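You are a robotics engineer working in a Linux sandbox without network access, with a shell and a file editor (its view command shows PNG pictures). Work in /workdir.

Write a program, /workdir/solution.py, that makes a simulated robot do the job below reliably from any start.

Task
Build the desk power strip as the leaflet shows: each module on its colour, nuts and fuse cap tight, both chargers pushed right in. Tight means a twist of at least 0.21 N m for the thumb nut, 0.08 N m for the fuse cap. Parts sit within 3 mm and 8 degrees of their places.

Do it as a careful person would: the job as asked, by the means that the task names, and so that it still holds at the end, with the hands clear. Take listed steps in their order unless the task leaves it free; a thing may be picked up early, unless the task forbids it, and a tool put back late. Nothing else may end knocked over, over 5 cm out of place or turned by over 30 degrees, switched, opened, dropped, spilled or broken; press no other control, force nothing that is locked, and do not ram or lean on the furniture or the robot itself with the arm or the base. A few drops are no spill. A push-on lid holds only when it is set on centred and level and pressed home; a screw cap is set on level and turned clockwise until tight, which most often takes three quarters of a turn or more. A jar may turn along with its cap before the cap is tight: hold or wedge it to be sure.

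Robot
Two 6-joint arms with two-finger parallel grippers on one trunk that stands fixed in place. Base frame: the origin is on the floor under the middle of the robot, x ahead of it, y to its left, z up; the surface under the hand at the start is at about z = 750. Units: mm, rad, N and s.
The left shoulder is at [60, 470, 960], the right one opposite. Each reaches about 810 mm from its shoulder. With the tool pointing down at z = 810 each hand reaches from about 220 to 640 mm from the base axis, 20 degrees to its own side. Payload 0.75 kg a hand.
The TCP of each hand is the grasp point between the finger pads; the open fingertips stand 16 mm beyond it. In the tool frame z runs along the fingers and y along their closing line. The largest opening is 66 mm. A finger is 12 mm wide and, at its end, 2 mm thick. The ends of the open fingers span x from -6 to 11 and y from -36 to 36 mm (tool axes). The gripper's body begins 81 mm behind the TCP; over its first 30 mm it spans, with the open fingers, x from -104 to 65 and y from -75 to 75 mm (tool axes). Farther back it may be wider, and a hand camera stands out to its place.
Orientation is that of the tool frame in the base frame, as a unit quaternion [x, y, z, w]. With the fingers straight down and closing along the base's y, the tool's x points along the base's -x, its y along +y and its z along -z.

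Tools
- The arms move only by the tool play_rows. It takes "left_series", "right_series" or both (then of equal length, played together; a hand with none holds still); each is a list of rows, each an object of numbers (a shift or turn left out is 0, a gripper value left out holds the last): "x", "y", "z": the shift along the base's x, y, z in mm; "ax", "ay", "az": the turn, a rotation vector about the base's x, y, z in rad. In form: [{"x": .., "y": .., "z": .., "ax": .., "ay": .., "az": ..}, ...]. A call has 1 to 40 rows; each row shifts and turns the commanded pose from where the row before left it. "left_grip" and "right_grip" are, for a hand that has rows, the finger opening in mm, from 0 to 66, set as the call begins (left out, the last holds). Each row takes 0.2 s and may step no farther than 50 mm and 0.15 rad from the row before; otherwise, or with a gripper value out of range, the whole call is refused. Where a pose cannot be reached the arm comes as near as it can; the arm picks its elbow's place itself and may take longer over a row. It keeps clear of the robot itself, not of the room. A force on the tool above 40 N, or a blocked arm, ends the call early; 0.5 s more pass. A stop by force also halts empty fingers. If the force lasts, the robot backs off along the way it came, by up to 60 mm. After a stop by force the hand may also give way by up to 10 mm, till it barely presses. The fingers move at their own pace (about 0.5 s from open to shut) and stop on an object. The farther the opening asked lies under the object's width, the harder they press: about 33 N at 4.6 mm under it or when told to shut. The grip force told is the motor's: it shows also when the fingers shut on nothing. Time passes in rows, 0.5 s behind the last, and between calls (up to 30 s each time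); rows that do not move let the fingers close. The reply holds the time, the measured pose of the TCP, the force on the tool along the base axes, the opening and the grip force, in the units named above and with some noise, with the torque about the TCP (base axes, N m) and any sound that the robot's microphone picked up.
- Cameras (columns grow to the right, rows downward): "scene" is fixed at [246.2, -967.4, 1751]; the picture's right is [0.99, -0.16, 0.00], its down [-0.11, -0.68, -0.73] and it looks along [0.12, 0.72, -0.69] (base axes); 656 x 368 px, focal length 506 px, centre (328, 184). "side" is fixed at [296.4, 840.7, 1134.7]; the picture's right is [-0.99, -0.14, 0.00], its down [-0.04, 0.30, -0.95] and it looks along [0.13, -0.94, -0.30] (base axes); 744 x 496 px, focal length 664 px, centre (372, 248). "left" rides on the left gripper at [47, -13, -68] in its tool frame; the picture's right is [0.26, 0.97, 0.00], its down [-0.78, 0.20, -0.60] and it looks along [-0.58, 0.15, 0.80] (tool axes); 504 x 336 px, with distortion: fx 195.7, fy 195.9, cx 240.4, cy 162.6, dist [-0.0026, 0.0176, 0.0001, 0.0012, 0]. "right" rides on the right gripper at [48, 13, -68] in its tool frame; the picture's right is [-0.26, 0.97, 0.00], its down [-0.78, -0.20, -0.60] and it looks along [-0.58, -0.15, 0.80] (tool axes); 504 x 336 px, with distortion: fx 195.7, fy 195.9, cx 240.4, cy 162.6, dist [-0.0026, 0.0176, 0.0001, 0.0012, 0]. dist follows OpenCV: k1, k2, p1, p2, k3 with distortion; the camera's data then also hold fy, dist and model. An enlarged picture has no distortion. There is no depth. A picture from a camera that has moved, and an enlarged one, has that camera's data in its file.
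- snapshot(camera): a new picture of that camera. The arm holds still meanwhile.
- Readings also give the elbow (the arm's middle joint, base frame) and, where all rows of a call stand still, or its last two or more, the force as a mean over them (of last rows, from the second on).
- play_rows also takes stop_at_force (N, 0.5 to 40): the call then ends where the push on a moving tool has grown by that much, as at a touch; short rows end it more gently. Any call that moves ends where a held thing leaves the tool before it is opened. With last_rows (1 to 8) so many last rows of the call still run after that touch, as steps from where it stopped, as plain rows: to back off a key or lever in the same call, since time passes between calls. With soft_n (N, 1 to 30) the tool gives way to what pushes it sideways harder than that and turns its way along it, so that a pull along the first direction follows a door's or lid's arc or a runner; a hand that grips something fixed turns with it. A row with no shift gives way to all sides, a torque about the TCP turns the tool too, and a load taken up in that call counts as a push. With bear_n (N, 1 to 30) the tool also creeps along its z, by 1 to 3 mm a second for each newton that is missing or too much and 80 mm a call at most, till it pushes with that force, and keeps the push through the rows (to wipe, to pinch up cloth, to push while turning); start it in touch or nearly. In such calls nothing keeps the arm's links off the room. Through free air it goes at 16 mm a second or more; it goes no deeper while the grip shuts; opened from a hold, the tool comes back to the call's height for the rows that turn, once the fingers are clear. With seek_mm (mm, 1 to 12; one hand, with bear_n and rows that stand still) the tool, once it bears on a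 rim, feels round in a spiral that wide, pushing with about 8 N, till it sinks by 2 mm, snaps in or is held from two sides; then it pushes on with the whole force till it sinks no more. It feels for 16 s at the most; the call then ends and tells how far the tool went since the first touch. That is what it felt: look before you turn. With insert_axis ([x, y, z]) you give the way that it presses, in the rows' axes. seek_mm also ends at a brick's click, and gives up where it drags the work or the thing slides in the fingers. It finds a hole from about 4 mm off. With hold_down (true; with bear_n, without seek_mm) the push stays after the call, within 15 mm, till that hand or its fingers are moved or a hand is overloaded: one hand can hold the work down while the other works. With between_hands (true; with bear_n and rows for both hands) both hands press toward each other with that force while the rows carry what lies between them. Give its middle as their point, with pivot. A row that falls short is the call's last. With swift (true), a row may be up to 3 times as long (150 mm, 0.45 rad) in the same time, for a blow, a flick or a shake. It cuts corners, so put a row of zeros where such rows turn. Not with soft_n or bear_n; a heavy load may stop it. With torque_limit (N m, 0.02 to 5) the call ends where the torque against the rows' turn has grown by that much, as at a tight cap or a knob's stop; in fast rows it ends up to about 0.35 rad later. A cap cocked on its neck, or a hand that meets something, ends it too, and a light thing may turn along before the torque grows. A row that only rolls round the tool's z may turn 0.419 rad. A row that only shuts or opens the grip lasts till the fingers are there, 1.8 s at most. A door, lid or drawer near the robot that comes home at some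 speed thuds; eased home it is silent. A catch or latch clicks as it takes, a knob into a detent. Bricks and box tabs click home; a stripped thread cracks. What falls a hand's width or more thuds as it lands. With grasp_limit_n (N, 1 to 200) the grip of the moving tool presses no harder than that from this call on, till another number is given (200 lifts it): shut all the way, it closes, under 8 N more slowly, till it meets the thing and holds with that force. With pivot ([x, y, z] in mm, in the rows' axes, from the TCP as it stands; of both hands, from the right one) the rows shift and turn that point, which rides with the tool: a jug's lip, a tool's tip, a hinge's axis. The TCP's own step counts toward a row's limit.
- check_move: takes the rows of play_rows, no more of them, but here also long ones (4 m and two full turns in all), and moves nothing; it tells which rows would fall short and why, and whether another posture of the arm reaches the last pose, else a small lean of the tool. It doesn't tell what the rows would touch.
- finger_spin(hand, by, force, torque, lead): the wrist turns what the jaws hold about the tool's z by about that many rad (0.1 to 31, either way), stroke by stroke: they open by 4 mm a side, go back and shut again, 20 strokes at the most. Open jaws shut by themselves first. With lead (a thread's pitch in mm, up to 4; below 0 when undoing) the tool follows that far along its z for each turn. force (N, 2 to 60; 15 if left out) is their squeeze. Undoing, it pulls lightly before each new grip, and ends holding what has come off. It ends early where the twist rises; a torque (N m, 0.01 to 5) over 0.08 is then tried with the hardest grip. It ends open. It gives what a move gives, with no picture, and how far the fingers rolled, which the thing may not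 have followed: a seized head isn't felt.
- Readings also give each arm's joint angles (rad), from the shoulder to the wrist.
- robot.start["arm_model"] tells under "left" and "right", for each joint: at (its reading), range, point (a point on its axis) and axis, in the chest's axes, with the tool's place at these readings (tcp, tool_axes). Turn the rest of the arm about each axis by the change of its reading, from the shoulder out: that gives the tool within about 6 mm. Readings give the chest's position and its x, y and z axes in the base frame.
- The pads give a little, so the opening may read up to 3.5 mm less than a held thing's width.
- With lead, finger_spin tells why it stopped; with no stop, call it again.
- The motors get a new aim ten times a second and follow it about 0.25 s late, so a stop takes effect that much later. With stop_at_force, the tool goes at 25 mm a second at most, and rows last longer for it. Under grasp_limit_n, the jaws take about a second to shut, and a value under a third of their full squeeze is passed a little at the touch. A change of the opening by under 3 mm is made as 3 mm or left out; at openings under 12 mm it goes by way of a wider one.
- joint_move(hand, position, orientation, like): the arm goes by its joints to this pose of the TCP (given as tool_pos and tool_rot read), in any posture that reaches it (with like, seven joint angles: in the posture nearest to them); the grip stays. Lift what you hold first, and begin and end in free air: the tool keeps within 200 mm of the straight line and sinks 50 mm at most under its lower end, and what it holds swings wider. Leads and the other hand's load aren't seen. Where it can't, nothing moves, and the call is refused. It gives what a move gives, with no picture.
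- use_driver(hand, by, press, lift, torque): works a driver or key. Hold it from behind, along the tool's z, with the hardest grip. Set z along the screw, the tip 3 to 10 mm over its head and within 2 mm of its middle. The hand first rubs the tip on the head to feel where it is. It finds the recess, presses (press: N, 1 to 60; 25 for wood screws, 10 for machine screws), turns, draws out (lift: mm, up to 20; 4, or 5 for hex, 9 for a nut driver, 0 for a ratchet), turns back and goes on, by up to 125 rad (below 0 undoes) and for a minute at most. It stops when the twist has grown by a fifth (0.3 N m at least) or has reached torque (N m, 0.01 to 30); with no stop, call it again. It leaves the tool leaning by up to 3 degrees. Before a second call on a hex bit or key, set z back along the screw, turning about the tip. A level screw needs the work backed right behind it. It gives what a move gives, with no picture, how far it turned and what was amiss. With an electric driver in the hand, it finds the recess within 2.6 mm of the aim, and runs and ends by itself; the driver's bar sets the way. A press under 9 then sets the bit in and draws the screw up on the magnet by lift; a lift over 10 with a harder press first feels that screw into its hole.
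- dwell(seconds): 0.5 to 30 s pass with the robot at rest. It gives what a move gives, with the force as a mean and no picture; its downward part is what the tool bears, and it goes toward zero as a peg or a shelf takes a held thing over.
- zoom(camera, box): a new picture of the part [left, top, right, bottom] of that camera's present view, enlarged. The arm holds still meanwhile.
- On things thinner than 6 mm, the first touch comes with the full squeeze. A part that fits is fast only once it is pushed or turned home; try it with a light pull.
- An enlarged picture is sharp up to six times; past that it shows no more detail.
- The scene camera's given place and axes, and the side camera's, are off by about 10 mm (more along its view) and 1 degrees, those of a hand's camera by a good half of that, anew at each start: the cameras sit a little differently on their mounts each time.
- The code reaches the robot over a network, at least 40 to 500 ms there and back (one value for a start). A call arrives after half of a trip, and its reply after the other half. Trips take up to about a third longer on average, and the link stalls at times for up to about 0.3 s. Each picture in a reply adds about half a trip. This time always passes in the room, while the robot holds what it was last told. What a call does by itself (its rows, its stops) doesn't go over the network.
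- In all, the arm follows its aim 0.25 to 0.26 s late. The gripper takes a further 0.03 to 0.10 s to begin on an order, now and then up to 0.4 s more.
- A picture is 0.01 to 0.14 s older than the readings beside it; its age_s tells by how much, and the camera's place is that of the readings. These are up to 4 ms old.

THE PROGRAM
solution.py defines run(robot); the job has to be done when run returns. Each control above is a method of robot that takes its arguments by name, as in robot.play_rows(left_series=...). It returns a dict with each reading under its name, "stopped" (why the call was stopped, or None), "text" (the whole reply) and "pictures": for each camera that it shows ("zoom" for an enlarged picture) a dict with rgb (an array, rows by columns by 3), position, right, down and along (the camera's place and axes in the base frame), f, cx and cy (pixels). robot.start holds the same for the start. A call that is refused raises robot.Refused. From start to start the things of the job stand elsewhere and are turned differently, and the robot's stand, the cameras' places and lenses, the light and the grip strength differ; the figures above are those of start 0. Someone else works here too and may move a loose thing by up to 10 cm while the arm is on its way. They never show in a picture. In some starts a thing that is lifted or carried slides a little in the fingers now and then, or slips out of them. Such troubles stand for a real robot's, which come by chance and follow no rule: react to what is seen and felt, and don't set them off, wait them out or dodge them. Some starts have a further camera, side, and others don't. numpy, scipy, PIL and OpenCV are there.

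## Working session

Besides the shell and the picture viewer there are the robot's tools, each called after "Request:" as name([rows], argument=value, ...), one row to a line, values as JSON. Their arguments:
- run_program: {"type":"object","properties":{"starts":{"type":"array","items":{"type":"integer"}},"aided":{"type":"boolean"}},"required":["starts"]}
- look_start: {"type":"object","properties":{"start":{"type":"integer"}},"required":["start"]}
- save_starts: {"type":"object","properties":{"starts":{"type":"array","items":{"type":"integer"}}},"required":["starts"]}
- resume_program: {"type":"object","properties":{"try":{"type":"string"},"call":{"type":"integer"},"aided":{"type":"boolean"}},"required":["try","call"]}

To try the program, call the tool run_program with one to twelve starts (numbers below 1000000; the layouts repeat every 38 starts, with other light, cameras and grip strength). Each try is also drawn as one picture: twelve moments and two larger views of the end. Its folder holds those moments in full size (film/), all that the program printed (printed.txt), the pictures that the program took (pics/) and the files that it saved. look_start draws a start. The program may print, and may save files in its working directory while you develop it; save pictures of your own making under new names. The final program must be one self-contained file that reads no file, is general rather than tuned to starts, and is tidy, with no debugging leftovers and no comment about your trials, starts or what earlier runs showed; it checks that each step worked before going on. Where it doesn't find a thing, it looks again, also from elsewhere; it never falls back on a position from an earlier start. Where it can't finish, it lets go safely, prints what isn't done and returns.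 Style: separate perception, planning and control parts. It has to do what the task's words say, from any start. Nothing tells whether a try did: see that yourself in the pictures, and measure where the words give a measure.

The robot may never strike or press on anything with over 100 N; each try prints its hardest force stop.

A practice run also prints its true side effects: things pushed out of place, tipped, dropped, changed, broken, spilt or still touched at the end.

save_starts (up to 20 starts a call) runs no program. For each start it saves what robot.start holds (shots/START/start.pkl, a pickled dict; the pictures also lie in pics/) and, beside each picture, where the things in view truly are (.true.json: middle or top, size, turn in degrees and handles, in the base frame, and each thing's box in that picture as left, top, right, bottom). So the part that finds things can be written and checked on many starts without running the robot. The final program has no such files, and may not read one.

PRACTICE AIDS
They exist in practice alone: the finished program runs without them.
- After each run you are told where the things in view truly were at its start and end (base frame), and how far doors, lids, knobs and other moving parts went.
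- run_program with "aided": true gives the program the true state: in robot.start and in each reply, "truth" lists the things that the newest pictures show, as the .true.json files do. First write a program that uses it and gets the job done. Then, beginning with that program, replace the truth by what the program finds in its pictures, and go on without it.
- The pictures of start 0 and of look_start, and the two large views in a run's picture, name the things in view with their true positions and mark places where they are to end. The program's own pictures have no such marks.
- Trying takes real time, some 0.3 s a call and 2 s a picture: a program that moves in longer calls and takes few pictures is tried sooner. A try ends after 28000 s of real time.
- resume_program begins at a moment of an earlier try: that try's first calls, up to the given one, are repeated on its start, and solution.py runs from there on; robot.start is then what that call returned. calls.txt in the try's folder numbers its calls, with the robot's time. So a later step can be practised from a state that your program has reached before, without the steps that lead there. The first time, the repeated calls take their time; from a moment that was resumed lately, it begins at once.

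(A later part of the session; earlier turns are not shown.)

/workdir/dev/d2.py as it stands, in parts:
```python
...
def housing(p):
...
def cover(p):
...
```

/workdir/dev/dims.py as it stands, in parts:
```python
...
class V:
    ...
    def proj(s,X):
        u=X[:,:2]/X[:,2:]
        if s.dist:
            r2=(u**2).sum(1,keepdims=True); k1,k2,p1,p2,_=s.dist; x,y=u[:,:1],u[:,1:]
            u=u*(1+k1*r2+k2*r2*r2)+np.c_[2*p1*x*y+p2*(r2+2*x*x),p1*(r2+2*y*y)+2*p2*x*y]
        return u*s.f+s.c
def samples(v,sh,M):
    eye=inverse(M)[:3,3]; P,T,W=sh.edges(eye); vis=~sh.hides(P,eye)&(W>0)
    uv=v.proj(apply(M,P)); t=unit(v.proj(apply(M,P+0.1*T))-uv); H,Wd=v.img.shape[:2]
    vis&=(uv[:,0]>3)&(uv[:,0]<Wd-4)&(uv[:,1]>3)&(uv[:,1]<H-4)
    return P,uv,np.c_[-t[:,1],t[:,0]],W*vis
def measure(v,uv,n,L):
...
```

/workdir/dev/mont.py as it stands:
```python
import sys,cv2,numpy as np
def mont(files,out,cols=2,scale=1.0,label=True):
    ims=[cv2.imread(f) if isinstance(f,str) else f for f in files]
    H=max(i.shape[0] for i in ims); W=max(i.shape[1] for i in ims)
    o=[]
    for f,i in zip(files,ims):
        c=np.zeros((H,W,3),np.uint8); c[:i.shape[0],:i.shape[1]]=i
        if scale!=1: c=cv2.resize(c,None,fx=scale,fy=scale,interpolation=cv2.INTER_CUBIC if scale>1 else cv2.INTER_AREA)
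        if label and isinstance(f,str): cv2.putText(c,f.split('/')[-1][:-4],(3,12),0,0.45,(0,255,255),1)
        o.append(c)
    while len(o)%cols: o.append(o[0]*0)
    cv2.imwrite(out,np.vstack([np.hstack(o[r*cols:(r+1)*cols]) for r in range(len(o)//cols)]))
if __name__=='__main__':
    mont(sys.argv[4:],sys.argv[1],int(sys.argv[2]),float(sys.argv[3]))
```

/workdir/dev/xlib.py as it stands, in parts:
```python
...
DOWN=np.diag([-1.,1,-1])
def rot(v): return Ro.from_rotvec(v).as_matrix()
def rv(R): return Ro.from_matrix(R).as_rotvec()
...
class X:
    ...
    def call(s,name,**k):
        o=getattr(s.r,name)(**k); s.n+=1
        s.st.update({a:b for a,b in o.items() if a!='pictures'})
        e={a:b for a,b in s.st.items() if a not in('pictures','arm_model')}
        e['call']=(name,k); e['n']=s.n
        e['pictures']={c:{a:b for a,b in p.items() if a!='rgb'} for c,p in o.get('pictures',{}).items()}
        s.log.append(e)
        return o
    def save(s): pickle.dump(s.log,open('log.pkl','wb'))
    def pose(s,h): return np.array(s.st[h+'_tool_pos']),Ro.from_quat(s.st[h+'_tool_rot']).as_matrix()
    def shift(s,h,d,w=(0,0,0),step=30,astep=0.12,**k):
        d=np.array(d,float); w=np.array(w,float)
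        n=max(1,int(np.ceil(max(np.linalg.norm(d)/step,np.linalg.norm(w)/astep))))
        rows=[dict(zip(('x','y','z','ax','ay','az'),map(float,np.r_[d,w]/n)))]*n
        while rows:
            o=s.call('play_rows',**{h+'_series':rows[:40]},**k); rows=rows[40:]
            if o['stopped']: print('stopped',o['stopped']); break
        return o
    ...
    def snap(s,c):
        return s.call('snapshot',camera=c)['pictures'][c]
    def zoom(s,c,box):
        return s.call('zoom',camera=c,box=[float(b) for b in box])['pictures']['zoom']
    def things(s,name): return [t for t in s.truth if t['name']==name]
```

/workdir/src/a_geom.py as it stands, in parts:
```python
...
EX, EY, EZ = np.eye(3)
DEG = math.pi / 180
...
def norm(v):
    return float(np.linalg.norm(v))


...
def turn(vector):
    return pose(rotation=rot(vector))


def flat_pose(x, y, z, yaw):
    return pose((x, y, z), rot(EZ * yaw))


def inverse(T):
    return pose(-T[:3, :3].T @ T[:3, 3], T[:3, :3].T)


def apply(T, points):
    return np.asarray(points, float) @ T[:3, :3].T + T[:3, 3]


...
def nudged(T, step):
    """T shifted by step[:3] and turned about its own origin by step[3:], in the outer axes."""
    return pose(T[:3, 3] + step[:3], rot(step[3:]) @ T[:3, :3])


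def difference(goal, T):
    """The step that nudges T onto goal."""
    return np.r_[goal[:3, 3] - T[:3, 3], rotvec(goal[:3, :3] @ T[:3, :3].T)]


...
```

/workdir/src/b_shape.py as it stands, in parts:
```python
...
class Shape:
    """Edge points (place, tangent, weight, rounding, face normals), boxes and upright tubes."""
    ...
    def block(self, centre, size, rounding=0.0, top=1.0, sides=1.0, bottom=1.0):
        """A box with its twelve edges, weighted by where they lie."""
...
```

View /workdir/dev/m.png

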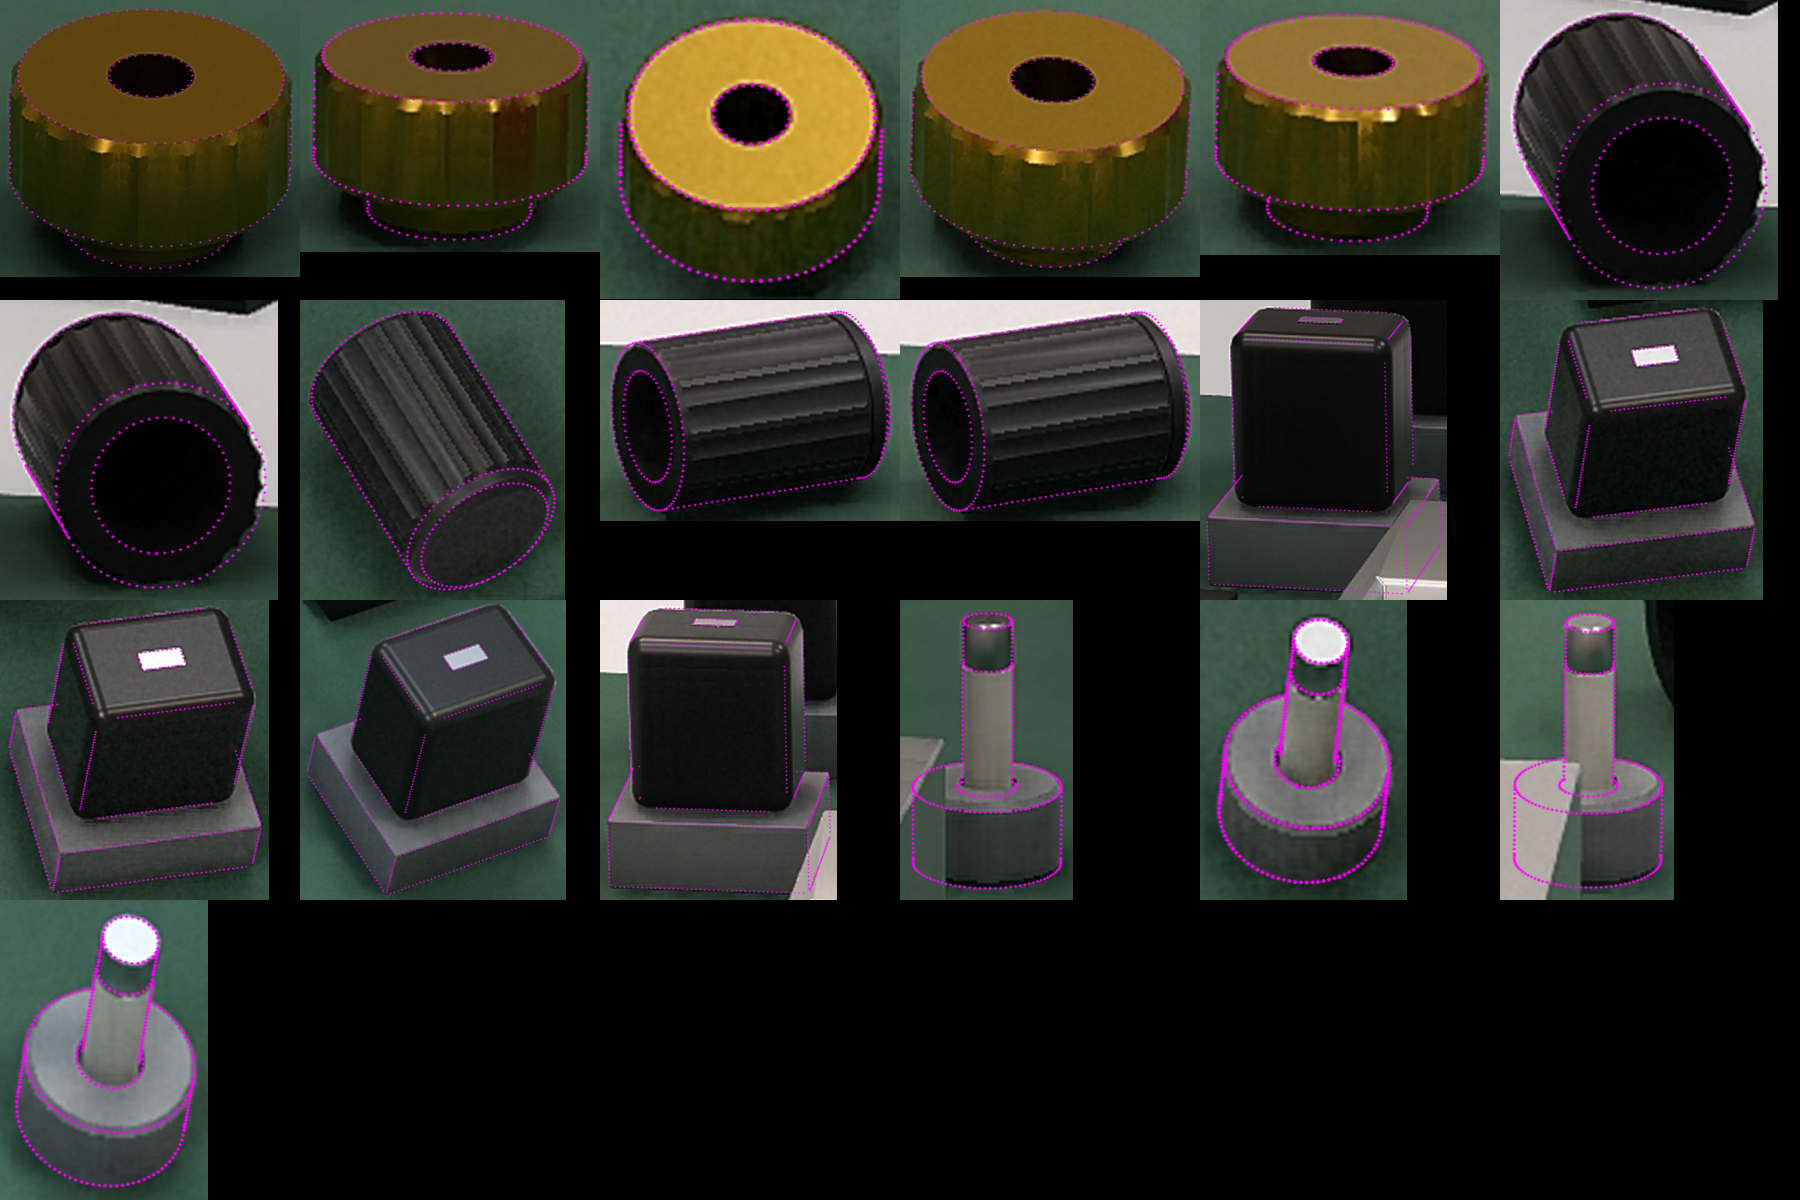

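```bash
cd /workdir
cat > dev/e3.py <<'E'
def ik(h,p,R):
    sg=1 if h=='right' else -1
    w=np.array(p)-199.7*R[:,2]-[60,-470*sg,960]; r=np.hypot(w[0],w[1]); d=np.linalg.norm(w)
    if d>595 or d<250: return None
    q1=np.arctan2(w[1],w[0]); e=np.arccos((d*d-305.8**2-300**2)/(2*305.8*300))
    up=np.arctan2(r,w[2])-np.arctan2(300*np.sin(e),305.8+300*np.cos(e))
    M=(rot([0,0,q1])@rot([0,up+e,0])).T@R
    a=Ro.from_matrix(M).as_euler('ZYZ')
    if not 0.35<a[1]<2.1 or abs(a[0])>1.5 or abs(a[2])>2.8: return None
    return np.array([q1*sg,up-0.196,e+0.196,a[0]*sg,a[1],a[2]*sg])
def run(robot):
    x=X(robot); rng=np.random.default_rng(int(robot.start['left_tool_pos'][0]*10))
    H=np.array(x.things('strip housing')[0]['centre'])
    cmd={h:x.pose(h) for h in('left','right')}
    def go(h,p,R,**k):
        o=x.shift(h,np.array(p)-cmd[h][0],rv(R@cmd[h][1].T),**k); cmd[h]=(np.array(p,float),R); x.log[-1]['cmd']=(h,cmd[h]); return o
    park={'left':[300,620,1000],'right':[300,-620,1000]}
    go('left',park['left'],DOWN); go('right',park['right'],DOWN)
    for h in('left','right'):
        sg=1 if h=='left' else -1
        go(h,[420,sg*(470+60)+H[1],900],rot([0,0.5,0])@DOWN)
        for g in(66,44,22,0):
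            x.call('play_rows',**{h+'_series':[{}]*4,h+'_grip':g}); x.zoom(h,[114,70,366,238]); x.log[-1]['tag']=('fing',h)
        x.call('play_rows',**{h+'_series':[{}]*4,h+'_grip':66}); x.snap(h); x.log[-1]['tag']=('fing',h)
        go(h,[400,sg*250,950],DOWN)
        n=0
        while n<30:
            yaw=rng.uniform(-1.7,1.7); lean=rng.uniform(0,0.6); a=rng.uniform(-np.pi,np.pi)
            R=rot([lean*np.cos(a),lean*np.sin(a),0])@rot([0,0,yaw])@DOWN
            tgt=H+[rng.uniform(-60,30),rng.uniform(-260,260),0]
            view=R@[-0.45,0.12*sg,0.88]
            p=tgt-view*rng.uniform(170,300)-R@[47,-13*sg,-68]
            if view[2]>-0.7 or p[2]<890 or p[0]>H[0]+40 or ik(h,p,R) is None: continue
            if abs(ik(h,p,R)[5]-x.st[h+'_joint angles'][6])>2.2: continue
            go(h,p,R); x.snap(h); x.log[-1]['tag']=('cal',h); n+=1
            if n%10==0:
                for d in ([3,0,0],[-6,0,0],[3,3,0],[0,-6,0],[0,3,4],[0,0,-8],[0,0,4],[0,0,0]):
                    go(h,cmd[h][0]+d,R); x.snap(h); x.log[-1]['tag']=('small',h)
        go(h,[350,sg*300,1000],DOWN)
        for i in range(24):
            go(h,cmd[h][0]+([0,0,1] if i<8 else [0,0,-1] if i<16 else [1,0,0]),DOWN); x.log[-1]['tag']=('step',h)
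        go(h,park[h],DOWN)
    x.save()
E
cat dev/xlib.py dev/e3.py > solution.py
```

```text
(no output)
```

Request:
run_program(starts=[0,8,12,18,29,7], aided=true)

```text
start 0: the program ran to its end; ended at 403 s after 294 calls; force stops 0; side effects: none; picture: runs/008_start0/film.png
truly, at the start (base frame, mm): strip housing middle [494.0, -28.0, 788.0], turned -91.0 degrees; fuse module middle [417.0, 320.0, 780.0], turned -107.0 degrees; switch module middle [331.0, -112.0, 774.0], turned 119.0 degrees; socket module middle [604.0, 346.0, 773.0], turned -97.0 degrees; socket module middle [321.0, 108.0, 773.0], turned 169.0 degrees; charging module middle [539.0, 236.0, 773.0], turned -177.0 degrees; network module middle [526.0, 338.0, 773.0], turned -114.0 degrees; cover frame middle [589.0, -33.0, 762.0], turned -91.0 degrees; fuse middle [465.0, -301.0, 772.0], turned -91.0 degrees; thumb nut middle [366.0, 208.0, 764.0], turned 77.0 degrees; phone charger middle [550.0, -302.0, 785.0], turned -91.0 degrees; thumb nut middle [394.0, -150.0, 764.0], turned 79.0 degrees; phone charger middle [549.0, -377.0, 785.0], turned -91.0 degrees; fuse cap middle [440.0, -409.0, 769.0], turned -70.0 degrees; green parts board middle [459.0, -31.0, 761.0], turned -91.0 degrees
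truly, at the end (base frame, mm): strip housing middle [494.0, -28.0, 788.0], turned -91.0 degrees; fuse module middle [417.0, 320.0, 780.0], turned -107.0 degrees; switch module middle [331.0, -112.0, 774.0], turned 119.0 degrees; socket module middle [604.0, 346.0, 773.0], turned -97.0 degrees; socket module middle [321.0, 108.0, 773.0], turned 169.0 degrees; charging module middle [539.0, 236.0, 773.0], turned -177.0 degrees; network module middle [526.0, 338.0, 773.0], turned -114.0 degrees; cover frame middle [589.0, -33.0, 762.0], turned -91.0 degrees; fuse middle [465.0, -301.0, 772.0], turned -91.0 degrees; thumb nut middle [366.0, 208.0, 764.0], turned 77.0 degrees; phone charger middle [550.0, -302.0, 785.0], turned -91.0 degrees; thumb nut middle [394.0, -150.0, 764.0], turned 79.0 degrees; phone charger middle [549.0, -377.0, 785.0], turned -91.0 degrees; fuse cap middle [440.0, -409.0, 769.0], turned -70.0 degrees; cloth middle [571.0, -736.0, 752.0], its own corners [[440.0, -540.0, 751.0], [490.0, -554.0, 751.0], [794.0, -761.0, 751.0], [781.0, -678.0, 751.0]], 54% lying open; paper ball middle [580.0, 811.0, 766.0], turned -90.0 degrees
truly, parts that move: spray trigger turns from 0 (shut) to 19 (open) degrees: -0 at the start, -0 to -0 on the way, -0 at the end

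start 8: the program ran to its end; ended at 275 s after 294 calls; force stops 0; side effects: none; picture: runs/008_start8/film.png
truly, at the start (base frame, mm): strip housing middle [492.0, 21.0, 788.0], turned -90.0 degrees; fuse module middle [442.0, 305.0, 780.0], turned 154.0 degrees; switch module middle [379.0, 8.0, 774.0], turned 3.0 degrees; socket module middle [605.0, 377.0, 773.0], turned 23.0 degrees; socket module middle [370.0, 141.0, 773.0], turned 148.0 degrees; charging module middle [594.0, 277.0, 773.0], turned -132.0 degrees; network module middle [404.0, 398.0, 773.0], turned 12.0 degrees; cover frame middle [587.0, 18.0, 762.0], turned -90.0 degrees; fuse middle [468.0, -252.0, 772.0], turned -90.0 degrees; thumb nut middle [315.0, 207.0, 764.0], turned 57.0 degrees; phone charger middle [553.0, -252.0, 785.0], turned -90.0 degrees; thumb nut middle [316.0, -107.0, 764.0], turned -154.0 degrees; phone charger middle [553.0, -327.0, 785.0], turned -90.0 degrees; fuse cap middle [440.0, -352.0, 769.0], turned 117.0 degrees; green parts board middle [457.0, 18.0, 761.0], turned -90.0 degrees
truly, at the end (base frame, mm): strip housing middle [492.0, 21.0, 788.0], turned -90.0 degrees; fuse module middle [442.0, 305.0, 780.0], turned 154.0 degrees; switch module middle [379.0, 8.0, 774.0], turned 3.0 degrees; socket module middle [605.0, 377.0, 773.0], turned 23.0 degrees; socket module middle [370.0, 141.0, 773.0], turned 148.0 degrees; charging module middle [594.0, 277.0, 773.0], turned -132.0 degrees; network module middle [404.0, 398.0, 773.0], turned 12.0 degrees; cover frame middle [587.0, 18.0, 762.0], turned -90.0 degrees; fuse middle [468.0, -252.0, 772.0], turned -90.0 degrees; thumb nut middle [315.0, 207.0, 764.0], turned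 57.0 degrees; phone charger middle [553.0, -252.0, 785.0], turned -90.0 degrees; thumb nut middle [316.0, -107.0, 764.0], turned -154.0 degrees; phone charger middle [553.0, -327.0, 785.0], turned -90.0 degrees; fuse cap middle [440.0, -352.0, 769.0], turned 117.0 degrees; cloth middle [571.0, -685.0, 752.0], its own corners [[441.0, -490.0, 751.0], [490.0, -504.0, 751.0], [795.0, -710.0, 751.0], [781.0, -628.0, 751.0]], 54% lying open
truly, parts that move: spray trigger turns from 0 (shut) to 19 (open) degrees: -0 at the start, -0 to -0 on the way, -0 at the end

start 12: the program ran to its end; ended at 368 s after 294 calls; force stops 0; side effects: none; picture: runs/008_start12/film.png
truly, at the start (base frame, mm): strip housing middle [444.0, 45.0, 788.0], turned -91.0 degrees; fuse module middle [436.0, 319.0, 780.0], turned -45.0 degrees; switch module middle [256.0, -2.0, 774.0], turned -40.0 degrees; socket module middle [493.0, 408.0, 773.0], turned 141.0 degrees; socket module middle [248.0, 130.0, 773.0], turned 123.0 degrees; charging module middle [526.0, 305.0, 773.0], turned 43.0 degrees; network module middle [419.0, 448.0, 772.0], turned -20.0 degrees; cover frame middle [538.0, 39.0, 762.0], turned -91.0 degrees; fuse middle [412.0, -228.0, 772.0], turned -91.0 degrees; thumb nut middle [263.0, 203.0, 764.0], turned 120.0 degrees; phone charger middle [497.0, -230.0, 785.0], turned -91.0 degrees; thumb nut middle [384.0, -24.0, 764.0], turned -91.0 degrees; phone charger middle [495.0, -305.0, 785.0], turned -91.0 degrees; fuse cap middle [409.0, -320.0, 769.0], turned 129.0 degrees; green parts board middle [408.0, 42.0, 761.0], turned -91.0 degrees
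truly, at the end (base frame, mm): strip housing middle [444.0, 45.0, 788.0], turned -91.0 degrees; fuse module middle [436.0, 319.0, 780.0], turned -45.0 degrees; switch module middle [256.0, -2.0, 774.0], turned -40.0 degrees; socket module middle [493.0, 408.0, 773.0], turned 141.0 degrees; socket module middle [248.0, 130.0, 773.0], turned 123.0 degrees; charging module middle [526.0, 305.0, 773.0], turned 43.0 degrees; network module middle [419.0, 448.0, 772.0], turned -20.0 degrees; cover frame middle [538.0, 39.0, 762.0], turned -91.0 degrees; fuse middle [412.0, -228.0, 772.0], turned -91.0 degrees; thumb nut middle [263.0, 203.0, 764.0], turned 120.0 degrees; phone charger middle [497.0, -230.0, 785.0], turned -91.0 degrees; thumb nut middle [384.0, -24.0, 764.0], turned -91.0 degrees; phone charger middle [495.0, -305.0, 785.0], turned -91.0 degrees; fuse cap middle [409.0, -320.0, 769.0], turned 129.0 degrees; cloth middle [521.0, -685.0, 752.0], its own corners [[391.0, -490.0, 751.0], [440.0, -504.0, 751.0], [745.0, -710.0, 751.0], [731.0, -628.0, 751.0]], 54% lying open; paper ball middle [530.0, 861.0, 766.0], turned -90.0 degrees

start 18: the program ran to its end; ended at 374 s after 294 calls; force stops 0; side effects: none; picture: runs/008_start18/film.png
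truly, at the start (base frame, mm): strip housing middle [482.0, -106.0, 788.0], turned -90.0 degrees; fuse module middle [455.0, 161.0, 780.0], turned -94.0 degrees; switch module middle [403.0, -145.0, 774.0], turned 7.0 degrees; socket module middle [546.0, 268.0, 773.0], turned 158.0 degrees; socket module middle [344.0, -55.0, 773.0], turned 180.0 degrees; charging module middle [532.0, 174.0, 773.0], turned 107.0 degrees; network module middle [454.0, 241.0, 773.0], turned -86.0 degrees; cover frame middle [577.0, -108.0, 762.0], turned -90.0 degrees; fuse middle [459.0, -379.0, 772.0], turned -90.0 degrees; thumb nut middle [348.0, 80.0, 764.0], turned -49.0 degrees; phone charger middle [544.0, -379.0, 785.0], turned -90.0 degrees; thumb nut middle [353.0, -285.0, 764.0], turned -172.0 degrees; phone charger middle [544.0, -454.0, 785.0], turned -90.0 degrees; fuse cap middle [436.0, -440.0, 769.0], turned -148.0 degrees; green parts board middle [447.0, -109.0, 761.0], turned -90.0 degrees
truly, at the end (base frame, mm): strip housing middle [482.0, -106.0, 788.0], turned -90.0 degrees; fuse module middle [455.0, 161.0, 780.0], turned -94.0 degrees; switch module middle [403.0, -145.0, 774.0], turned 7.0 degrees; socket module middle [546.0, 268.0, 773.0], turned 158.0 degrees; socket module middle [344.0, -55.0, 773.0], turned 180.0 degrees; charging module middle [532.0, 174.0, 773.0], turned 107.0 degrees; network module middle [454.0, 241.0, 773.0], turned -86.0 degrees; cover frame middle [577.0, -108.0, 762.0], turned -90.0 degrees; fuse middle [459.0, -379.0, 772.0], turned -90.0 degrees; thumb nut middle [348.0, 80.0, 764.0], turned -49.0 degrees; phone charger middle [544.0, -379.0, 785.0], turned -90.0 degrees; thumb nut middle [353.0, -285.0, 764.0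], turned -172.0 degrees; phone charger middle [544.0, -454.0, 785.0], turned -90.0 degrees; fuse cap middle [436.0, -440.0, 769.0], turned -148.0 degrees; cloth middle [571.0, -835.0, 752.0], its own corners [[441.0, -640.0, 751.0], [490.0, -654.0, 751.0], [795.0, -860.0, 751.0], [781.0, -778.0, 751.0]], 54% lying open; paper ball middle [580.0, 711.0, 766.0], turned -90.0 degrees

start 29: the program ran to its end; ended at 312 s after 294 calls; force stops 0; side effects: none; picture: runs/008_start29/film.png
truly, at the start (base frame, mm): strip housing middle [386.0, -19.0, 788.0], turned -91.0 degrees; fuse module middle [377.0, 260.0, 780.0], turned -163.0 degrees; switch module middle [281.0, -68.0, 774.0], turned 80.0 degrees; socket module middle [538.0, 348.0, 772.0], turned -46.0 degrees; socket module middle [268.0, 119.0, 773.0], turned -152.0 degrees; charging module middle [505.0, 254.0, 773.0], turned 0.0 degrees; network module middle [370.0, 328.0, 773.0], turned -87.0 degrees; cover frame middle [481.0, -24.0, 762.0], turned -91.0 degrees; fuse middle [355.0, -291.0, 772.0], turned -91.0 degrees; thumb nut middle [327.0, 179.0, 764.0], turned -26.0 degrees; phone charger middle [440.0, -293.0, 785.0], turned -91.0 degrees; thumb nut middle [231.0, -199.0, 764.0], turned -55.0 degrees; phone charger middle [438.0, -368.0, 785.0], turned -91.0 degrees; fuse cap middle [353.0, -366.0, 774.0], turned -91.0 degrees; green parts board middle [351.0, -21.0, 761.0], turned -91.0 degrees; leaflet middle [672.0, 56.0, 883.0], turned -88.0 degrees
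truly, at the end (base frame, mm): strip housing middle [386.0, -19.0, 788.0], turned -91.0 degrees; fuse module middle [377.0, 260.0, 780.0], turned -163.0 degrees; switch module middle [281.0, -68.0, 774.0], turned 80.0 degrees; socket module middle [538.0, 348.0, 772.0], turned -46.0 degrees; socket module middle [268.0, 119.0, 773.0], turned -152.0 degrees; charging module middle [505.0, 254.0, 773.0], turned 0.0 degrees; network module middle [370.0, 328.0, 773.0], turned -87.0 degrees; cover frame middle [481.0, -24.0, 762.0], turned -91.0 degrees; fuse middle [355.0, -291.0, 772.0], turned -91.0 degrees; thumb nut middle [327.0, 179.0, 764.0], turned -26.0 degrees; phone charger middle [440.0, -293.0, 785.0], turned -91.0 degrees; thumb nut middle [231.0, -199.0, 764.0], turned -55.0 degrees; phone charger middle [438.0, -368.0, 785.0], turned -91.0 degrees; fuse cap middle [353.0, -366.0, 774.0], turned -91.0 degrees; cloth middle [471.0, -735.0, 752.0], its own corners [[341.0, -540.0, 751.0], [390.0, -554.0, 751.0], [695.0, -760.0, 751.0], [681.0, -678.0, 751.0]], 54% lying open; paper ball middle [480.0, 811.0, 766.0], turned -90.0 degrees
truly, parts that move: spray trigger turns from 0 (shut) to 19 (open) degrees: -0 at the start, -0 to -0 on the way, -0 at the end

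start 7: the program ran to its end; ended at 372 s after 294 calls; force stops 0; side effects: none; picture: runs/008_start7/film.png
truly, at the start (base frame, mm): strip housing middle [491.0, 31.0, 788.0], turned -91.0 degrees; fuse module middle [443.0, 324.0, 780.0], turned -169.0 degrees; switch module middle [328.0, 3.0, 774.0], turned 147.0 degrees; socket module middle [648.0, 363.0, 771.0], turned -11.0 degrees; socket module middle [394.0, 91.0, 773.0], turned 177.0 degrees; charging module middle [561.0, 314.0, 773.0], turned 34.0 degrees; network module middle [537.0, 423.0, 773.0], turned 77.0 degrees; cover frame middle [586.0, 25.0, 762.0], turned -91.0 degrees; fuse middle [460.0, -242.0, 772.0], turned -91.0 degrees; thumb nut middle [343.0, 214.0, 764.0], turned -97.0 degrees; phone charger middle [545.0, -244.0, 785.0], turned -91.0 degrees; thumb nut middle [384.0, -122.0, 764.0], turned 179.0 degrees; phone charger middle [543.0, -319.0, 785.0], turned -91.0 degrees; fuse cap middle [466.0, -299.0, 769.0], turned 69.0 degrees; green parts board middle [456.0, 28.0, 761.0], turned -91.0 degrees
truly, at the end (base frame, mm): strip housing middle [491.0, 31.0, 788.0], turned -91.0 degrees; fuse module middle [443.0, 324.0, 780.0], turned -169.0 degrees; switch module middle [328.0, 3.0, 774.0], turned 147.0 degrees; socket module middle [648.0, 363.0, 771.0], turned -11.0 degrees; socket module middle [394.0, 91.0, 773.0], turned 177.0 degrees; charging module middle [561.0, 314.0, 773.0], turned 34.0 degrees; network module middle [537.0, 423.0, 773.0], turned 77.0 degrees; cover frame middle [586.0, 25.0, 762.0], turned -91.0 degrees; fuse middle [460.0, -242.0, 772.0], turned -91.0 degrees; thumb nut middle [343.0, 214.0, 764.0], turned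 -97.0 degrees; phone charger middle [545.0, -244.0, 785.0], turned -91.0 degrees; thumb nut middle [384.0, -122.0, 764.0], turned 179.0 degrees; phone charger middle [543.0, -319.0, 785.0], turned -91.0 degrees; fuse cap middle [466.0, -299.0, 769.0], turned 69.0 degrees; cloth middle [571.0, -685.0, 752.0], its own corners [[441.0, -490.0, 751.0], [490.0, -504.0, 751.0], [795.0, -710.0, 751.0], [781.0, -628.0, 751.0]], 54% lying open; paper ball middle [580.0, 861.0, 766.0], turned -90.0 degrees
```

```bash
cd /workdir; ls -l --time-style=full-iso runs/008*/{log.pkl,solution.py} | awk '{print $7,$9}'
```

```text
19:38:01.871049147 runs/008_start0/log.pkl
19:32:56.785245082 runs/008_start0/solution.py
19:37:51.071048813 runs/008_start12/log.pkl
19:32:56.034580539 runs/008_start12/solution.py
19:38:02.479049166 runs/008_start18/log.pkl
19:33:22.248564974 runs/008_start18/solution.py
19:37:25.839048033 runs/008_start29/log.pkl
19:32:55.245126428 runs/008_start29/solution.py
19:37:53.843048899 runs/008_start7/log.pkl
19:32:58.373392847 runs/008_start7/solution.py
19:37:22.239047922 runs/008_start8/log.pkl
19:33:20.807585757 runs/008_start8/solution.py
```

```bash
cd /workdir/dev; cat > c1.py <<'E'
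from d2 import *
import os
def board():
    s=Shape(8.0); s.block((0,0,-3),(800,340,6),1.0,sides=0,bottom=0.3); return s
def merge(parts):
    s=Shape()
    for sh,off in parts:
        r=sh.rows.copy(); r[:,:3]+=off; s.rows=np.vstack([s.rows,r])
        s.boxes+=[(c+off,h,q) for c,h,q in sh.boxes]
        s.tubes+=[(x+off[0],y+off[1],r,a+off[2],b+off[2]) for x,y,r,a,b in sh.tubes]
        s.outlines+=[(x+off[0],y+off[1],r,a+off[2],b+off[2],w) for x,y,r,a,b,w in sh.outlines]
    return s
hp=dict(h=34,z0=2.5,px=43.4,py=46,pitch=56,fl=14.2,pa=24,ox=45,oy=48,tz=18,tw=26,th=9,sx=195,sr=4,sz=64,st=3)
cp=dict(px=37.1,py=41.2,pitch=56,sx=195,sr=5)
H=housing(hp); H.rows=H.rows[::2]; C=cover(cp); C.rows=C.rows[C.rows[:,6]>0.5][::2]; B=board(); B.rows[:,6]*=2
SC=merge([(B,np.zeros(3)),(H,np.array([0,35,0.])),(C,np.array([0,130,0.]))])
def pics(run):
    log=pickle.load(open(run+'/log.pkl','rb'))
    fs=[f for f in sorted(glob.glob(run+'/pics/*.png')) if not os.path.basename(f).startswith('000')]
    E=[e for e in log if e['pictures']]
    assert len(fs)==len(E),(len(fs),len(E))
    for e,f in zip(E,fs): e['file']=f
    return log
def pnp(v,M,mask):
    gx=cv2.Sobel(v.img,-1,1,0)/8; gy=cv2.Sobel(v.img,-1,0,1)/8
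    xx,yy,xy=(gx*gx).sum(2),(gy*gy).sum(2),(gx*gy).sum(2); den=xx+yy+25
    A=cv2.GaussianBlur(np.dstack([(xx-yy)/den,2*xy/den])*(~mask)[...,None],(0,0),1.5)
    P,uv,n,W=samples(v,SC,M); k=np.flatnonzero(W>0); k=k[::max(1,len(k)//500)]; X=apply(M,P[k]); D=np.c_[n[k,0]**2-n[k,1]**2,2*n[k,0]*n[k,1]]*W[k,None]
    g=np.arange(-5,5.1,0.7)*DEG; ws=np.array(list(itertools.product(g,g,g[::2]))); Rs=Rotation.from_rotvec(ws).as_matrix()
    Y=np.einsum('hij,nj->hni',Rs,X); u=np.round(v.proj(Y.reshape(-1,3))).astype(int)
    S=(A[np.clip(u[:,1],0,335),np.clip(u[:,0],0,503)].reshape(len(ws),-1,2)*D).sum((1,2))
    M=pose(rotation=Rs[S.argmax()])@M
    for L in(7,6,5,4,3,2.5,2,2):
        P,uv,n,W=samples(v,SC,M); k=W>0; k[k]&=~mask[uv[k,1].astype(int),uv[k,0].astype(int)]&(apply(M,P[k])[:,2]>20)
        P,uv,n,W=P[k],uv[k],n[k],W[k]; d,g=measure(v,uv,n,L); w=W*np.minimum(g/10,1); X=apply(M,P)
        J=np.stack([((v.proj(apply(pose(e[:3],rot(e[3:])),X))-uv)*n).sum(1)/1e-5 for e in np.eye(6)*1e-5],1); x=np.zeros(6)
        for j in range(8):
            r=d-J@x; ww=w/(1+(r/(L/3 if j>1 else L))**2)**2; Hs=J.T@(J*ww[:,None])+np.diag([.05]*3+[3000]*3); x=np.linalg.solve(Hs,J.T@(ww*d))
        M=pose(x[:3],rot(x[3:]))@M
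    return M,np.average((np.abs(r)<0.7)&(g>3),weights=W),Hs
if __name__=='__main__':
  out={}
  for run in sorted(glob.glob('/workdir/runs/008_start*')):
    log=pics(run); st=int(run.split('start')[1]); th=json.load(open(f'/workdir/shots/{st}/pics/000_scene.true.json'))['things']
    c=[t for t in th if t['name']=='cover frame'][0]; h=[t for t in th if t['name']=='strip housing'][0]; b=[t for t in th if t['name']=='green parts board'][0]
    f=[t for t in th if t['name']=='fuse'][0]; d=np.array(f['centre'][:2])-b['centre'][:2]
    yaw=math.atan2(d[1],d[0])-math.atan2(10,270); TB=flat_pose(*b['centre'][:2],756,yaw)
    for side in('left','right'):
        E=[e for e in log if e.get('tag') in(('cal',side),('small',side))]
        ims=np.array([cv2.imread(e['file']).astype(np.float32) for e in E if e['tag'][0]=='cal']); mask=cv2.dilate((np.percentile(ims.max(3),85,axis=0)<42).astype(np.uint8),np.ones((7,7)))>0
        corr=np.eye(4)
        for e in E:
            v=V(e['file']); M,sc,Hs=pnp(v,inverse(v.T)@TB,mask); e['true']=TB@inverse(M); e['read']=v.T; e['score']=sc; e['H']=Hs
        out[st,side]=E
        err=np.array([difference(e['true'],e['read']) for e in E]); err[:,3:]/=DEG; ok=np.array([e['score'] for e in E])>0.55
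        print(st,side,ok.sum(),len(E),'score %.2f'%np.median([e['score'] for e in E]),'mean',err[ok].mean(0).round(1),'sd',err[ok].std(0).round(1),flush=True)
  pickle.dump(out,open('cal.pkl','wb'))
E
python3 - <<'E'
import pickle,numpy as np
from scipy.spatial.transform import Rotation as Ro
np.set_printoptions(suppress=True,linewidth=200)
for st in(0,8):
  log=pickle.load(open(f'/workdir/runs/008_start{st}/log.pkl','rb'))
  for h in('left','right'):
    E=[e for e in log if 'cmd' in e and e['cmd'][0]==h]
    d=np.array([np.r_[np.array(e[h+'_tool_pos'])-e['cmd'][1][0],np.degrees((Ro.from_quat(e[h+'_tool_rot'])*Ro.from_matrix(e['cmd'][1][1]).inv()).as_rotvec())] for e in E])
    print(st,h,'median',np.median(d[:-25],0).round(1),'mad',np.median(np.abs(d[:-25]-np.median(d[:-25],0)),0).round(1),'last',d[-1].round(1))
    S=[e for e in E if e.get('tag')==('step',h)]
    if h=='left':
        p=np.array([e[h+'_tool_pos'] for e in S]); print((p-p[0]).T.round(1)); print(np.array([e[h+'_ft_force'] for e in S]).T[2])
E
time python3 c1.py
```

```text
0 left median [-3.   0.4 -6.5  0.2  1.1  0.1] mad [1.1 1.3 3.4 0.3 0.7 0.1] last [-7.1 -2.4 -1.  -1.3  0.2 -0.1]
[[ 0.  -1.4 -2.3 -3.1 -3.9 -3.8 -4.6 -4.7 -4.5 -4.3 -4.1 -3.1 -2.6 -2.7 -2.3 -2.9 -2.8 -2.8 -2.8 -2.6 -2.1 -1.2 -0.6  0.2]
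 [ 0.   0.9  1.3  2.   2.3  2.2  2.8  2.9  2.8  2.7  2.7  2.1  1.9  2.   1.4  1.8  1.8  1.9  1.9  2.   2.2  2.5  2.8  3.1]
 [ 0.   0.7  1.3  1.4  1.9  2.3  3.8  4.2  4.3  4.6  4.8  4.9  4.9  4.8  4.7  3.   2.9  2.8  2.8  2.9  2.2  2.4  2.8  2.1]]
[-0.7 -1.4 -1.3 -3.9 -5.2 -4.8 -6.7 -7.2 -4.6 -2.6 -1.6  2.1  2.5  3.4  3.5  4.5  3.4  1.2  0.1 -1.4 -2.2 -3.7 -5.  -2.9]
0 right median [-0.9 -2.6 -1.8 -0.   1.4 -0.2] mad [1.6 1.1 2.7 0.3 0.4 0.1] last [-3.   3.   1.5  1.7  0.6 -0.3]
8 left median [-1.5  1.7 -8.1  0.1  1.   0.1] mad [1.1 1.  3.2 0.3 0.4 0.2] last [-2.4 -3.2 -2.4 -1.1 -0.1  0. ]
[[ 0.  -1.4 -1.9 -2.3 -2.3 -2.1 -1.9 -2.  -2.  -1.7 -1.4 -1.2 -0.1  0.3  0.1  0.4  0.3  0.4  0.3  0.3  0.7  1.4  3.2  3.9]
 [ 0.   0.7  1.1  1.3  1.3  1.4  1.   1.1  1.1  1.   0.7  0.6  0.  -0.3  0.1 -0.1  0.   0.   0.1  0.1  0.6  0.3  0.9  0.5]
 [ 0.   0.   0.5  1.   1.5  2.9  4.5  5.   5.1  5.3  5.6  5.7  5.7  5.6  4.6  4.3  4.2  4.1  3.9  3.9  3.9  4.2  3.5  4.4]]
[ 0.  -5.5 -5.3 -5.9 -6.4 -6.5 -6.4 -5.8 -6.1 -1.5 -1.7 -1.6  2.1  2.9  2.6  3.5  3.1  2.4  0.3  0.7 -0.6 -4.  -3.1 -4.7]
8 right median [-2.1  0.2 -4.3 -0.2  1.1 -0.1] mad [0.9 1.  2.7 0.3 0.7 0.2] last [-3.3  4.4  3.1  1.4  0.2 -0.1]
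0 left 54 54 score 0.78 mean [ 2.5  1.4  2.1 -1.6  0.5 -1.8] sd [1.2 1.6 1.2 0.6 0.7 0.3]
0 right 54 54 score 0.87 mean [-2.6 -4.2 10.  -0.2  0.8  1. ] sd [1.7 3.3 0.9 0.6 0.2 0.5]
12 left 54 54 score 0.84 mean [-3.8 -3.7  7.  -2.2 -0.5  2. ] sd [2.8 2.  2.1 0.4 0.6 0.5]
12 right 54 54 score 0.76 mean [-4.2 -6.7  6.5  1.8  0.3  3.5] sd [4.6 2.8 2.5 0.6 1.3 0.4]
18 left 54 54 score 0.86 mean [-6.2  1.4 10.8 -1.9 -1.  -0. ] sd [1.7 2.4 2.5 0.3 0.5 0.4]
18 right 54 54 score 0.89 mean [-4.3  1.2 -7.4 -0.  -1.3  1.2] sd [1.6 3.1 1.  0.2 0.1 0.2]
29 left 54 54 score 0.73 mean [-3.6  2.6 -5.4  3.8 -0.7 -1. ] sd [3.1 4.7 2.7 0.3 0.8 0.8]
29 right 54 54 score 0.87 mean [ 5.6 -2.4 -0.9 -0.5  1.8  5.8] sd [2.8 3.3 1.4 1.7 1.  0.6]
7 left 54 54 score 0.76 mean [ 0.1 -0.7 -9.  -2.7  0.5 -0.5] sd [1.8 3.4 1.6 0.6 1.1 0.5]
7 right 54 54 score 0.85 mean [-0.9  0.7 -3.9 -2.1 -1.6  5.4] sd [1.3 1.1 1.4 0.7 0.8 0.3]
8 left 54 54 score 0.88 mean [ 1.8  3.1  3.4  0.9  1.6 -1.8] sd [1.  1.5 1.1 0.5 0.3 0.3]
8 right 54 54 score 0.87 mean [ 7.4  0.7  1.8 -2.4  0.8 -3.7] sd [1.9 4.3 1.7 0.7 1.6 0.5]
real	2m15.857s
user	2m5.944s
sys	0m9.685s
```

```bash
cd /workdir/dev; cat > c2.py <<'E'
from dims import *
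np.set_printoptions(suppress=True,linewidth=220)
D=pickle.load(open('cal.pkl','rb'))
def Ry(a): return turn(EY*a)
def Rz(a): return turn(EZ*a)
def chain(q,sg):
    T=pose((60,-470*sg,960))@Rz(q[0]); o=[T]
    T=T@Ry(q[1]); o.append(T); T=T@pose((59.55,0,300))@Ry(q[2]); o.append(T)
    T=T@pose((0,0,200))@Rz(q[3]); o.append(T); T=T@pose((0,0,100))@Ry(q[4]); o.append(T); T=T@Rz(q[5])@pose((0,0,199.7)); o.append(T)
    return o
def joints(e,side):
    q=np.array(e[side+'_joint angles'])[[0,1,3,4,5,6]]
    return q*([1]*6 if side=='right' else [-1,1,1,-1,1,-1])
def tool(e,side): return pose(e[side+'_tool_pos'],Rotation.from_quat(e[side+'_tool_rot']).as_matrix())
if __name__=='__main__':
 for (st,side),E in D.items():
    sg=1 if side=='right' else -1
    E=[e for e in E if e['score']>0.6]
    d=np.array([difference(tool(e,side),chain(joints(e,side),sg)[-1]) for e in E]); d[:,3:]/=DEG
    X0=[inverse(tool(e,side))@e['read'] for e in E]; dx=np.array([difference(x,X0[0]) for x in X0]); dx[:,3:]/=DEG
    if st in(0,7): print(st,side,'fk',d.mean(0).round(2),d.std(0).round(2),'mount sd',dx.std(0).round(2))
    X=nudged(X0[0],np.r_[dx[:,:3].mean(0),dx[:,3:].mean(0)*DEG])
    Q=[least_squares(lambda q:difference(e['read'],chain(q,sg)[-1]@X)*[1,1,1,300,300,300],joints(e,side)).x for e in E]
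    for e,q in zip(E,Q): e['q']=q; e['X']=X
    def res(x,mode):
        o=[]
        for e,q in zip(E,Q):
            dq=x[:6].copy(); 
            if mode>=1:
                c=chain(q,sg); ax=[c[0][:3,2],c[1][:3,1],c[2][:3,1],c[3][:3,2],c[4][:3,1],c[5][:3,2]]
                ms=[(1,(c[1][:3,3]+c[2][:3,3])/2,0.8),(2,(c[2][:3,3]+c[4][:3,3])/2,0.75),(5,apply(c[5],(-10,0,-120)),0.8)]
                tau=[sum(np.cross(p-c[j][:3,3],-EZ*m*9.81e-3)@ax[j] for k,p,m in ms if k>=j) for j in range(6)]
                dq+=x[18:24]*tau
            T=nudged(np.eye(4),x[12:18]*[1,1,1,1,1,1]) if mode>=0 else np.eye(4)
            W=pose((450,0,756))@T@pose((-450,0,-756))
            o.append(difference(e['true'],W@chain(q+dq,sg)[-1]@nudged(X,x[6:12]))*[1,1,1,200,200,200])
        return np.r_[np.concatenate(o),x[:6]/0.05*.5,x[6:9]/5*.5,x[9:12]/0.01*.5,x[12:15]/1*.5,x[15:18]/[0.0005,0.0005,0.003]*.5,x[18:24]/0.02*.5]
    for mode in(0,1):
        s=least_squares(res,np.zeros(24),args=(mode,),loss='soft_l1',f_scale=1.0,x_scale=np.r_[[.01]*6,1,1,1,.01,.01,.01,1,1,1,.01,.01,.01,[.01]*6],max_nfev=12); r=s.fun[:6*len(E)].reshape(-1,6); r[:,3:]/=200*DEG; x=s.x
        print(st,side,mode,'res',(1.48*np.median(np.abs(r),0)).round(2),'dq',(x[:6]/DEG).round(1),'cam',x[6:9].round(1),(x[9:12]/DEG).round(1),'c',(x[19:23]/DEG).round(2) if mode else '')
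 pickle.dump(D,open('cal2.pkl','wb'))
E
time python3 c2.py
```

```text
0 left fk [ 0.06 -0.05 -0.04 -0.02 -0.04  0.06] [0.22 0.21 0.39 0.07 0.07 0.06] mount sd [0.7  0.37 0.35 0.09 0.08 0.07]
0 left 0 res [0.2  0.22 0.35 0.04 0.06 0.05] dq [ 0.6 -0.3  0.2 -1.6 -0.5  2.6] cam [-3.3 -1.3 -0.7] [-0.1  0.3  0.1] c 
0 left 1 res [0.25 0.3  0.31 0.05 0.04 0.07] dq [ 0.6 -0.3  1.6 -1.7 -0.5  1.7] cam [-3.4 -0.5 -0.7] [-0.1  0.3  1.1] c [-0.   -0.43  0.06  0.15]
0 right fk [-0.03  0.08 -0.1   0.02 -0.02 -0.04] [0.28 0.28 0.36 0.06 0.07 0.07] mount sd [0.33 0.28 0.42 0.11 0.09 0.1 ]
0 right 0 res [0.26 0.4  0.29 0.11 0.07 0.12] dq [-0.2  0.4 -1.   0.1  1.5 -1.2] cam [ 6.1  0.9 -8.6] [-0.   0.1 -0. ] c 
0 right 1 res [0.3  0.47 0.27 0.1  0.05 0.11] dq [-0.2  0.6 -0.8  0.1  1.4 -1.2] cam [ 6.1  0.9 -8.4] [-0.   0.1 -0. ] c [-0.03 -0.07  0.1   0.03]
12 left 0 res [0.24 0.18 0.17 0.05 0.06 0.02] dq [ 0.3 -0.1 -0.1 -1.5 -1.9 -0.8] cam [ 0.5 -2.4 -5.9] [-0.  -0.3 -0. ] c 
12 left 1 res [0.25 0.24 0.17 0.07 0.04 0.03] dq [-0.1 -0.2  0.  -1.5 -1.9 -0.8] cam [ 0.4 -2.7 -5.8] [ 0.  -0.3 -0. ] c [ 0.02 -0.    0.35  0.1 ]
12 right 0 res [0.39 0.39 0.41 0.06 0.03 0.08] dq [-0.3 -0.1 -0.6  1.6  0.2 -3.9] cam [ 6.7 -2.6 -4.4] [-0.3 -0.2 -0.7] c 
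12 right 1 res [0.94 0.78 0.5  0.09 0.06 0.12] dq [-0.2 -1.2  0.   1.5 -0.1 -2.6] cam [ 5.4 -2.9 -0.7] [-0.4 -0.2 -1.4] c [ 0.05  0.09  0.4  -0.06]
18 left 0 res [0.24 0.29 0.32 0.04 0.08 0.05] dq [ 0.  -0.2 -0.  -0.8 -1.6  0.7] cam [ 4.1 -3.5 -7.6] [ 0.4 -0.2  0.1] c 
18 left 1 res [0.34 0.73 0.45 0.1  0.05 0.09] dq [-0.1 -1.1  0.3 -0.8 -1.4  0.2] cam [ 3.8 -2.6 -4.3] [ 0.4 -0.3  0.6] c [ 0.05  0.02  0.59 -0.14]
18 right 0 res [0.19 0.21 0.3  0.07 0.03 0.05] dq [ 0.3  0.1 -0.1 -0.6 -1.  -0.9] cam [3.8 0.3 6.7] [ 0.1 -0.1 -0. ] c 
18 right 1 res [0.19 0.25 0.26 0.06 0.04 0.05] dq [ 0.3  0.  -0.5 -0.6 -1.  -0.9] cam [3.9 0.3 6.3] [ 0.1 -0.  -0. ] c [ 0.    0.12 -0.26 -0.36]
29 left 0 res [0.34 0.49 0.21 0.05 0.03 0.06] dq [-0.7 -0.1  0.3  3.3  2.1 -1. ] cam [ 5.9 -2.9  4.1] [ 0.   0.  -0.4] c 
29 left 1 res [0.33 0.7  0.19 0.04 0.04 0.05] dq [-0.8 -0.1  1.   3.4  2.  -1. ] cam [ 5.5 -2.6  3.4] [-0.   0.  -0.3] c [-0.   -0.16 -0.2  -0.01]
29 right 0 res [0.31 0.33 0.26 0.05 0.04 0.04] dq [-0.7  0.1 -0.3  1.4  1.9 -7.1] cam [-4.4  1.6  1.2] [0.1 0.5 0.2] c 
29 right 1 res [0.3  0.29 0.19 0.06 0.04 0.04] dq [-0.8  0.1 -0.   1.4  1.9 -4.5] cam [-3.8 -0.3  1.1] [ 0.1  0.5 -2.3] c [-0.   -0.09 -0.18  0.01]
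7 left fk [ 0.07 -0.03 -0.04 -0.02 -0.04  0.05] [0.24 0.27 0.36 0.07 0.07 0.05] mount sd [0.47 0.47 0.28 0.11 0.09 0.1 ]
7 left 0 res [0.29 0.22 0.55 0.06 0.08 0.02] dq [ 0.5  0.  -0.3 -1.9 -1.8  1.4] cam [-3.6  3.3  8.7] [0.9 0.3 0. ] c 
7 left 1 res [0.31 0.44 0.74 0.04 0.07 0.05] dq [ 0.6 -0.   0.8 -1.7 -1.7  1.5] cam [-3.3  3.2  7.1] [0.9 0.3 0. ] c [ 0.04 -0.33 -0.34 -0.01]
7 right fk [ 0.05  0.05 -0.09  0.01 -0.03 -0.05] [0.37 0.3  0.33 0.08 0.07 0.07] mount sd [0.33 0.28 0.36 0.1  0.08 0.07]
7 right 0 res [0.25 0.23 0.25 0.03 0.09 0.03] dq [ 0.5  0.3 -0.3 -2.1  1.2 -4.3] cam [0.6 4.4 2.9] [ 0.2 -0.7 -0.2] c 
7 right 1 res [1.99 0.82 0.7  0.25 0.55 2.66] dq [ 0.5  0.1  0.  -1.2  0.1 -1.1] cam [0.  0.1 0.1] [ 0.7 -0.2 -1.1] c [ 0.03  0.04  0.01 -0.01]
8 left 0 res [0.21 0.19 0.25 0.09 0.05 0.06] dq [ 0.2 -0.2  0.  -0.1  2.3  1.6] cam [ 1.6 -3.2 -0.5] [ 0.1 -0.3  0.1] c 
8 left 1 res [0.61 0.48 0.53 0.09 0.05 0.11] dq [ 0.3  0.2 -0.  -0.   1.6  0.6] cam [ 0.9 -1.6 -0.1] [ 0.  -0.2  1. ] c [-0.04 -0.   -0.14 -0.05]
8 right 0 res [0.31 0.23 0.3  0.08 0.07 0.07] dq [-0.   0.3 -0.2 -1.   2.   3.6] cam [-5.4 -2.7 -2.2] [0.5 0.3 0.6] c 
8 right 1 res [0.24 0.24 0.25 0.07 0.07 0.06] dq [-0.   0.4  0.1 -1.   2.   3.6] cam [-5.5 -2.9 -2.2] [0.5 0.3 0.6] c [-0.01 -0.09 -0.18  0.09]
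real	1m28.966s
user	1m29.063s
sys	0m0.064s
```

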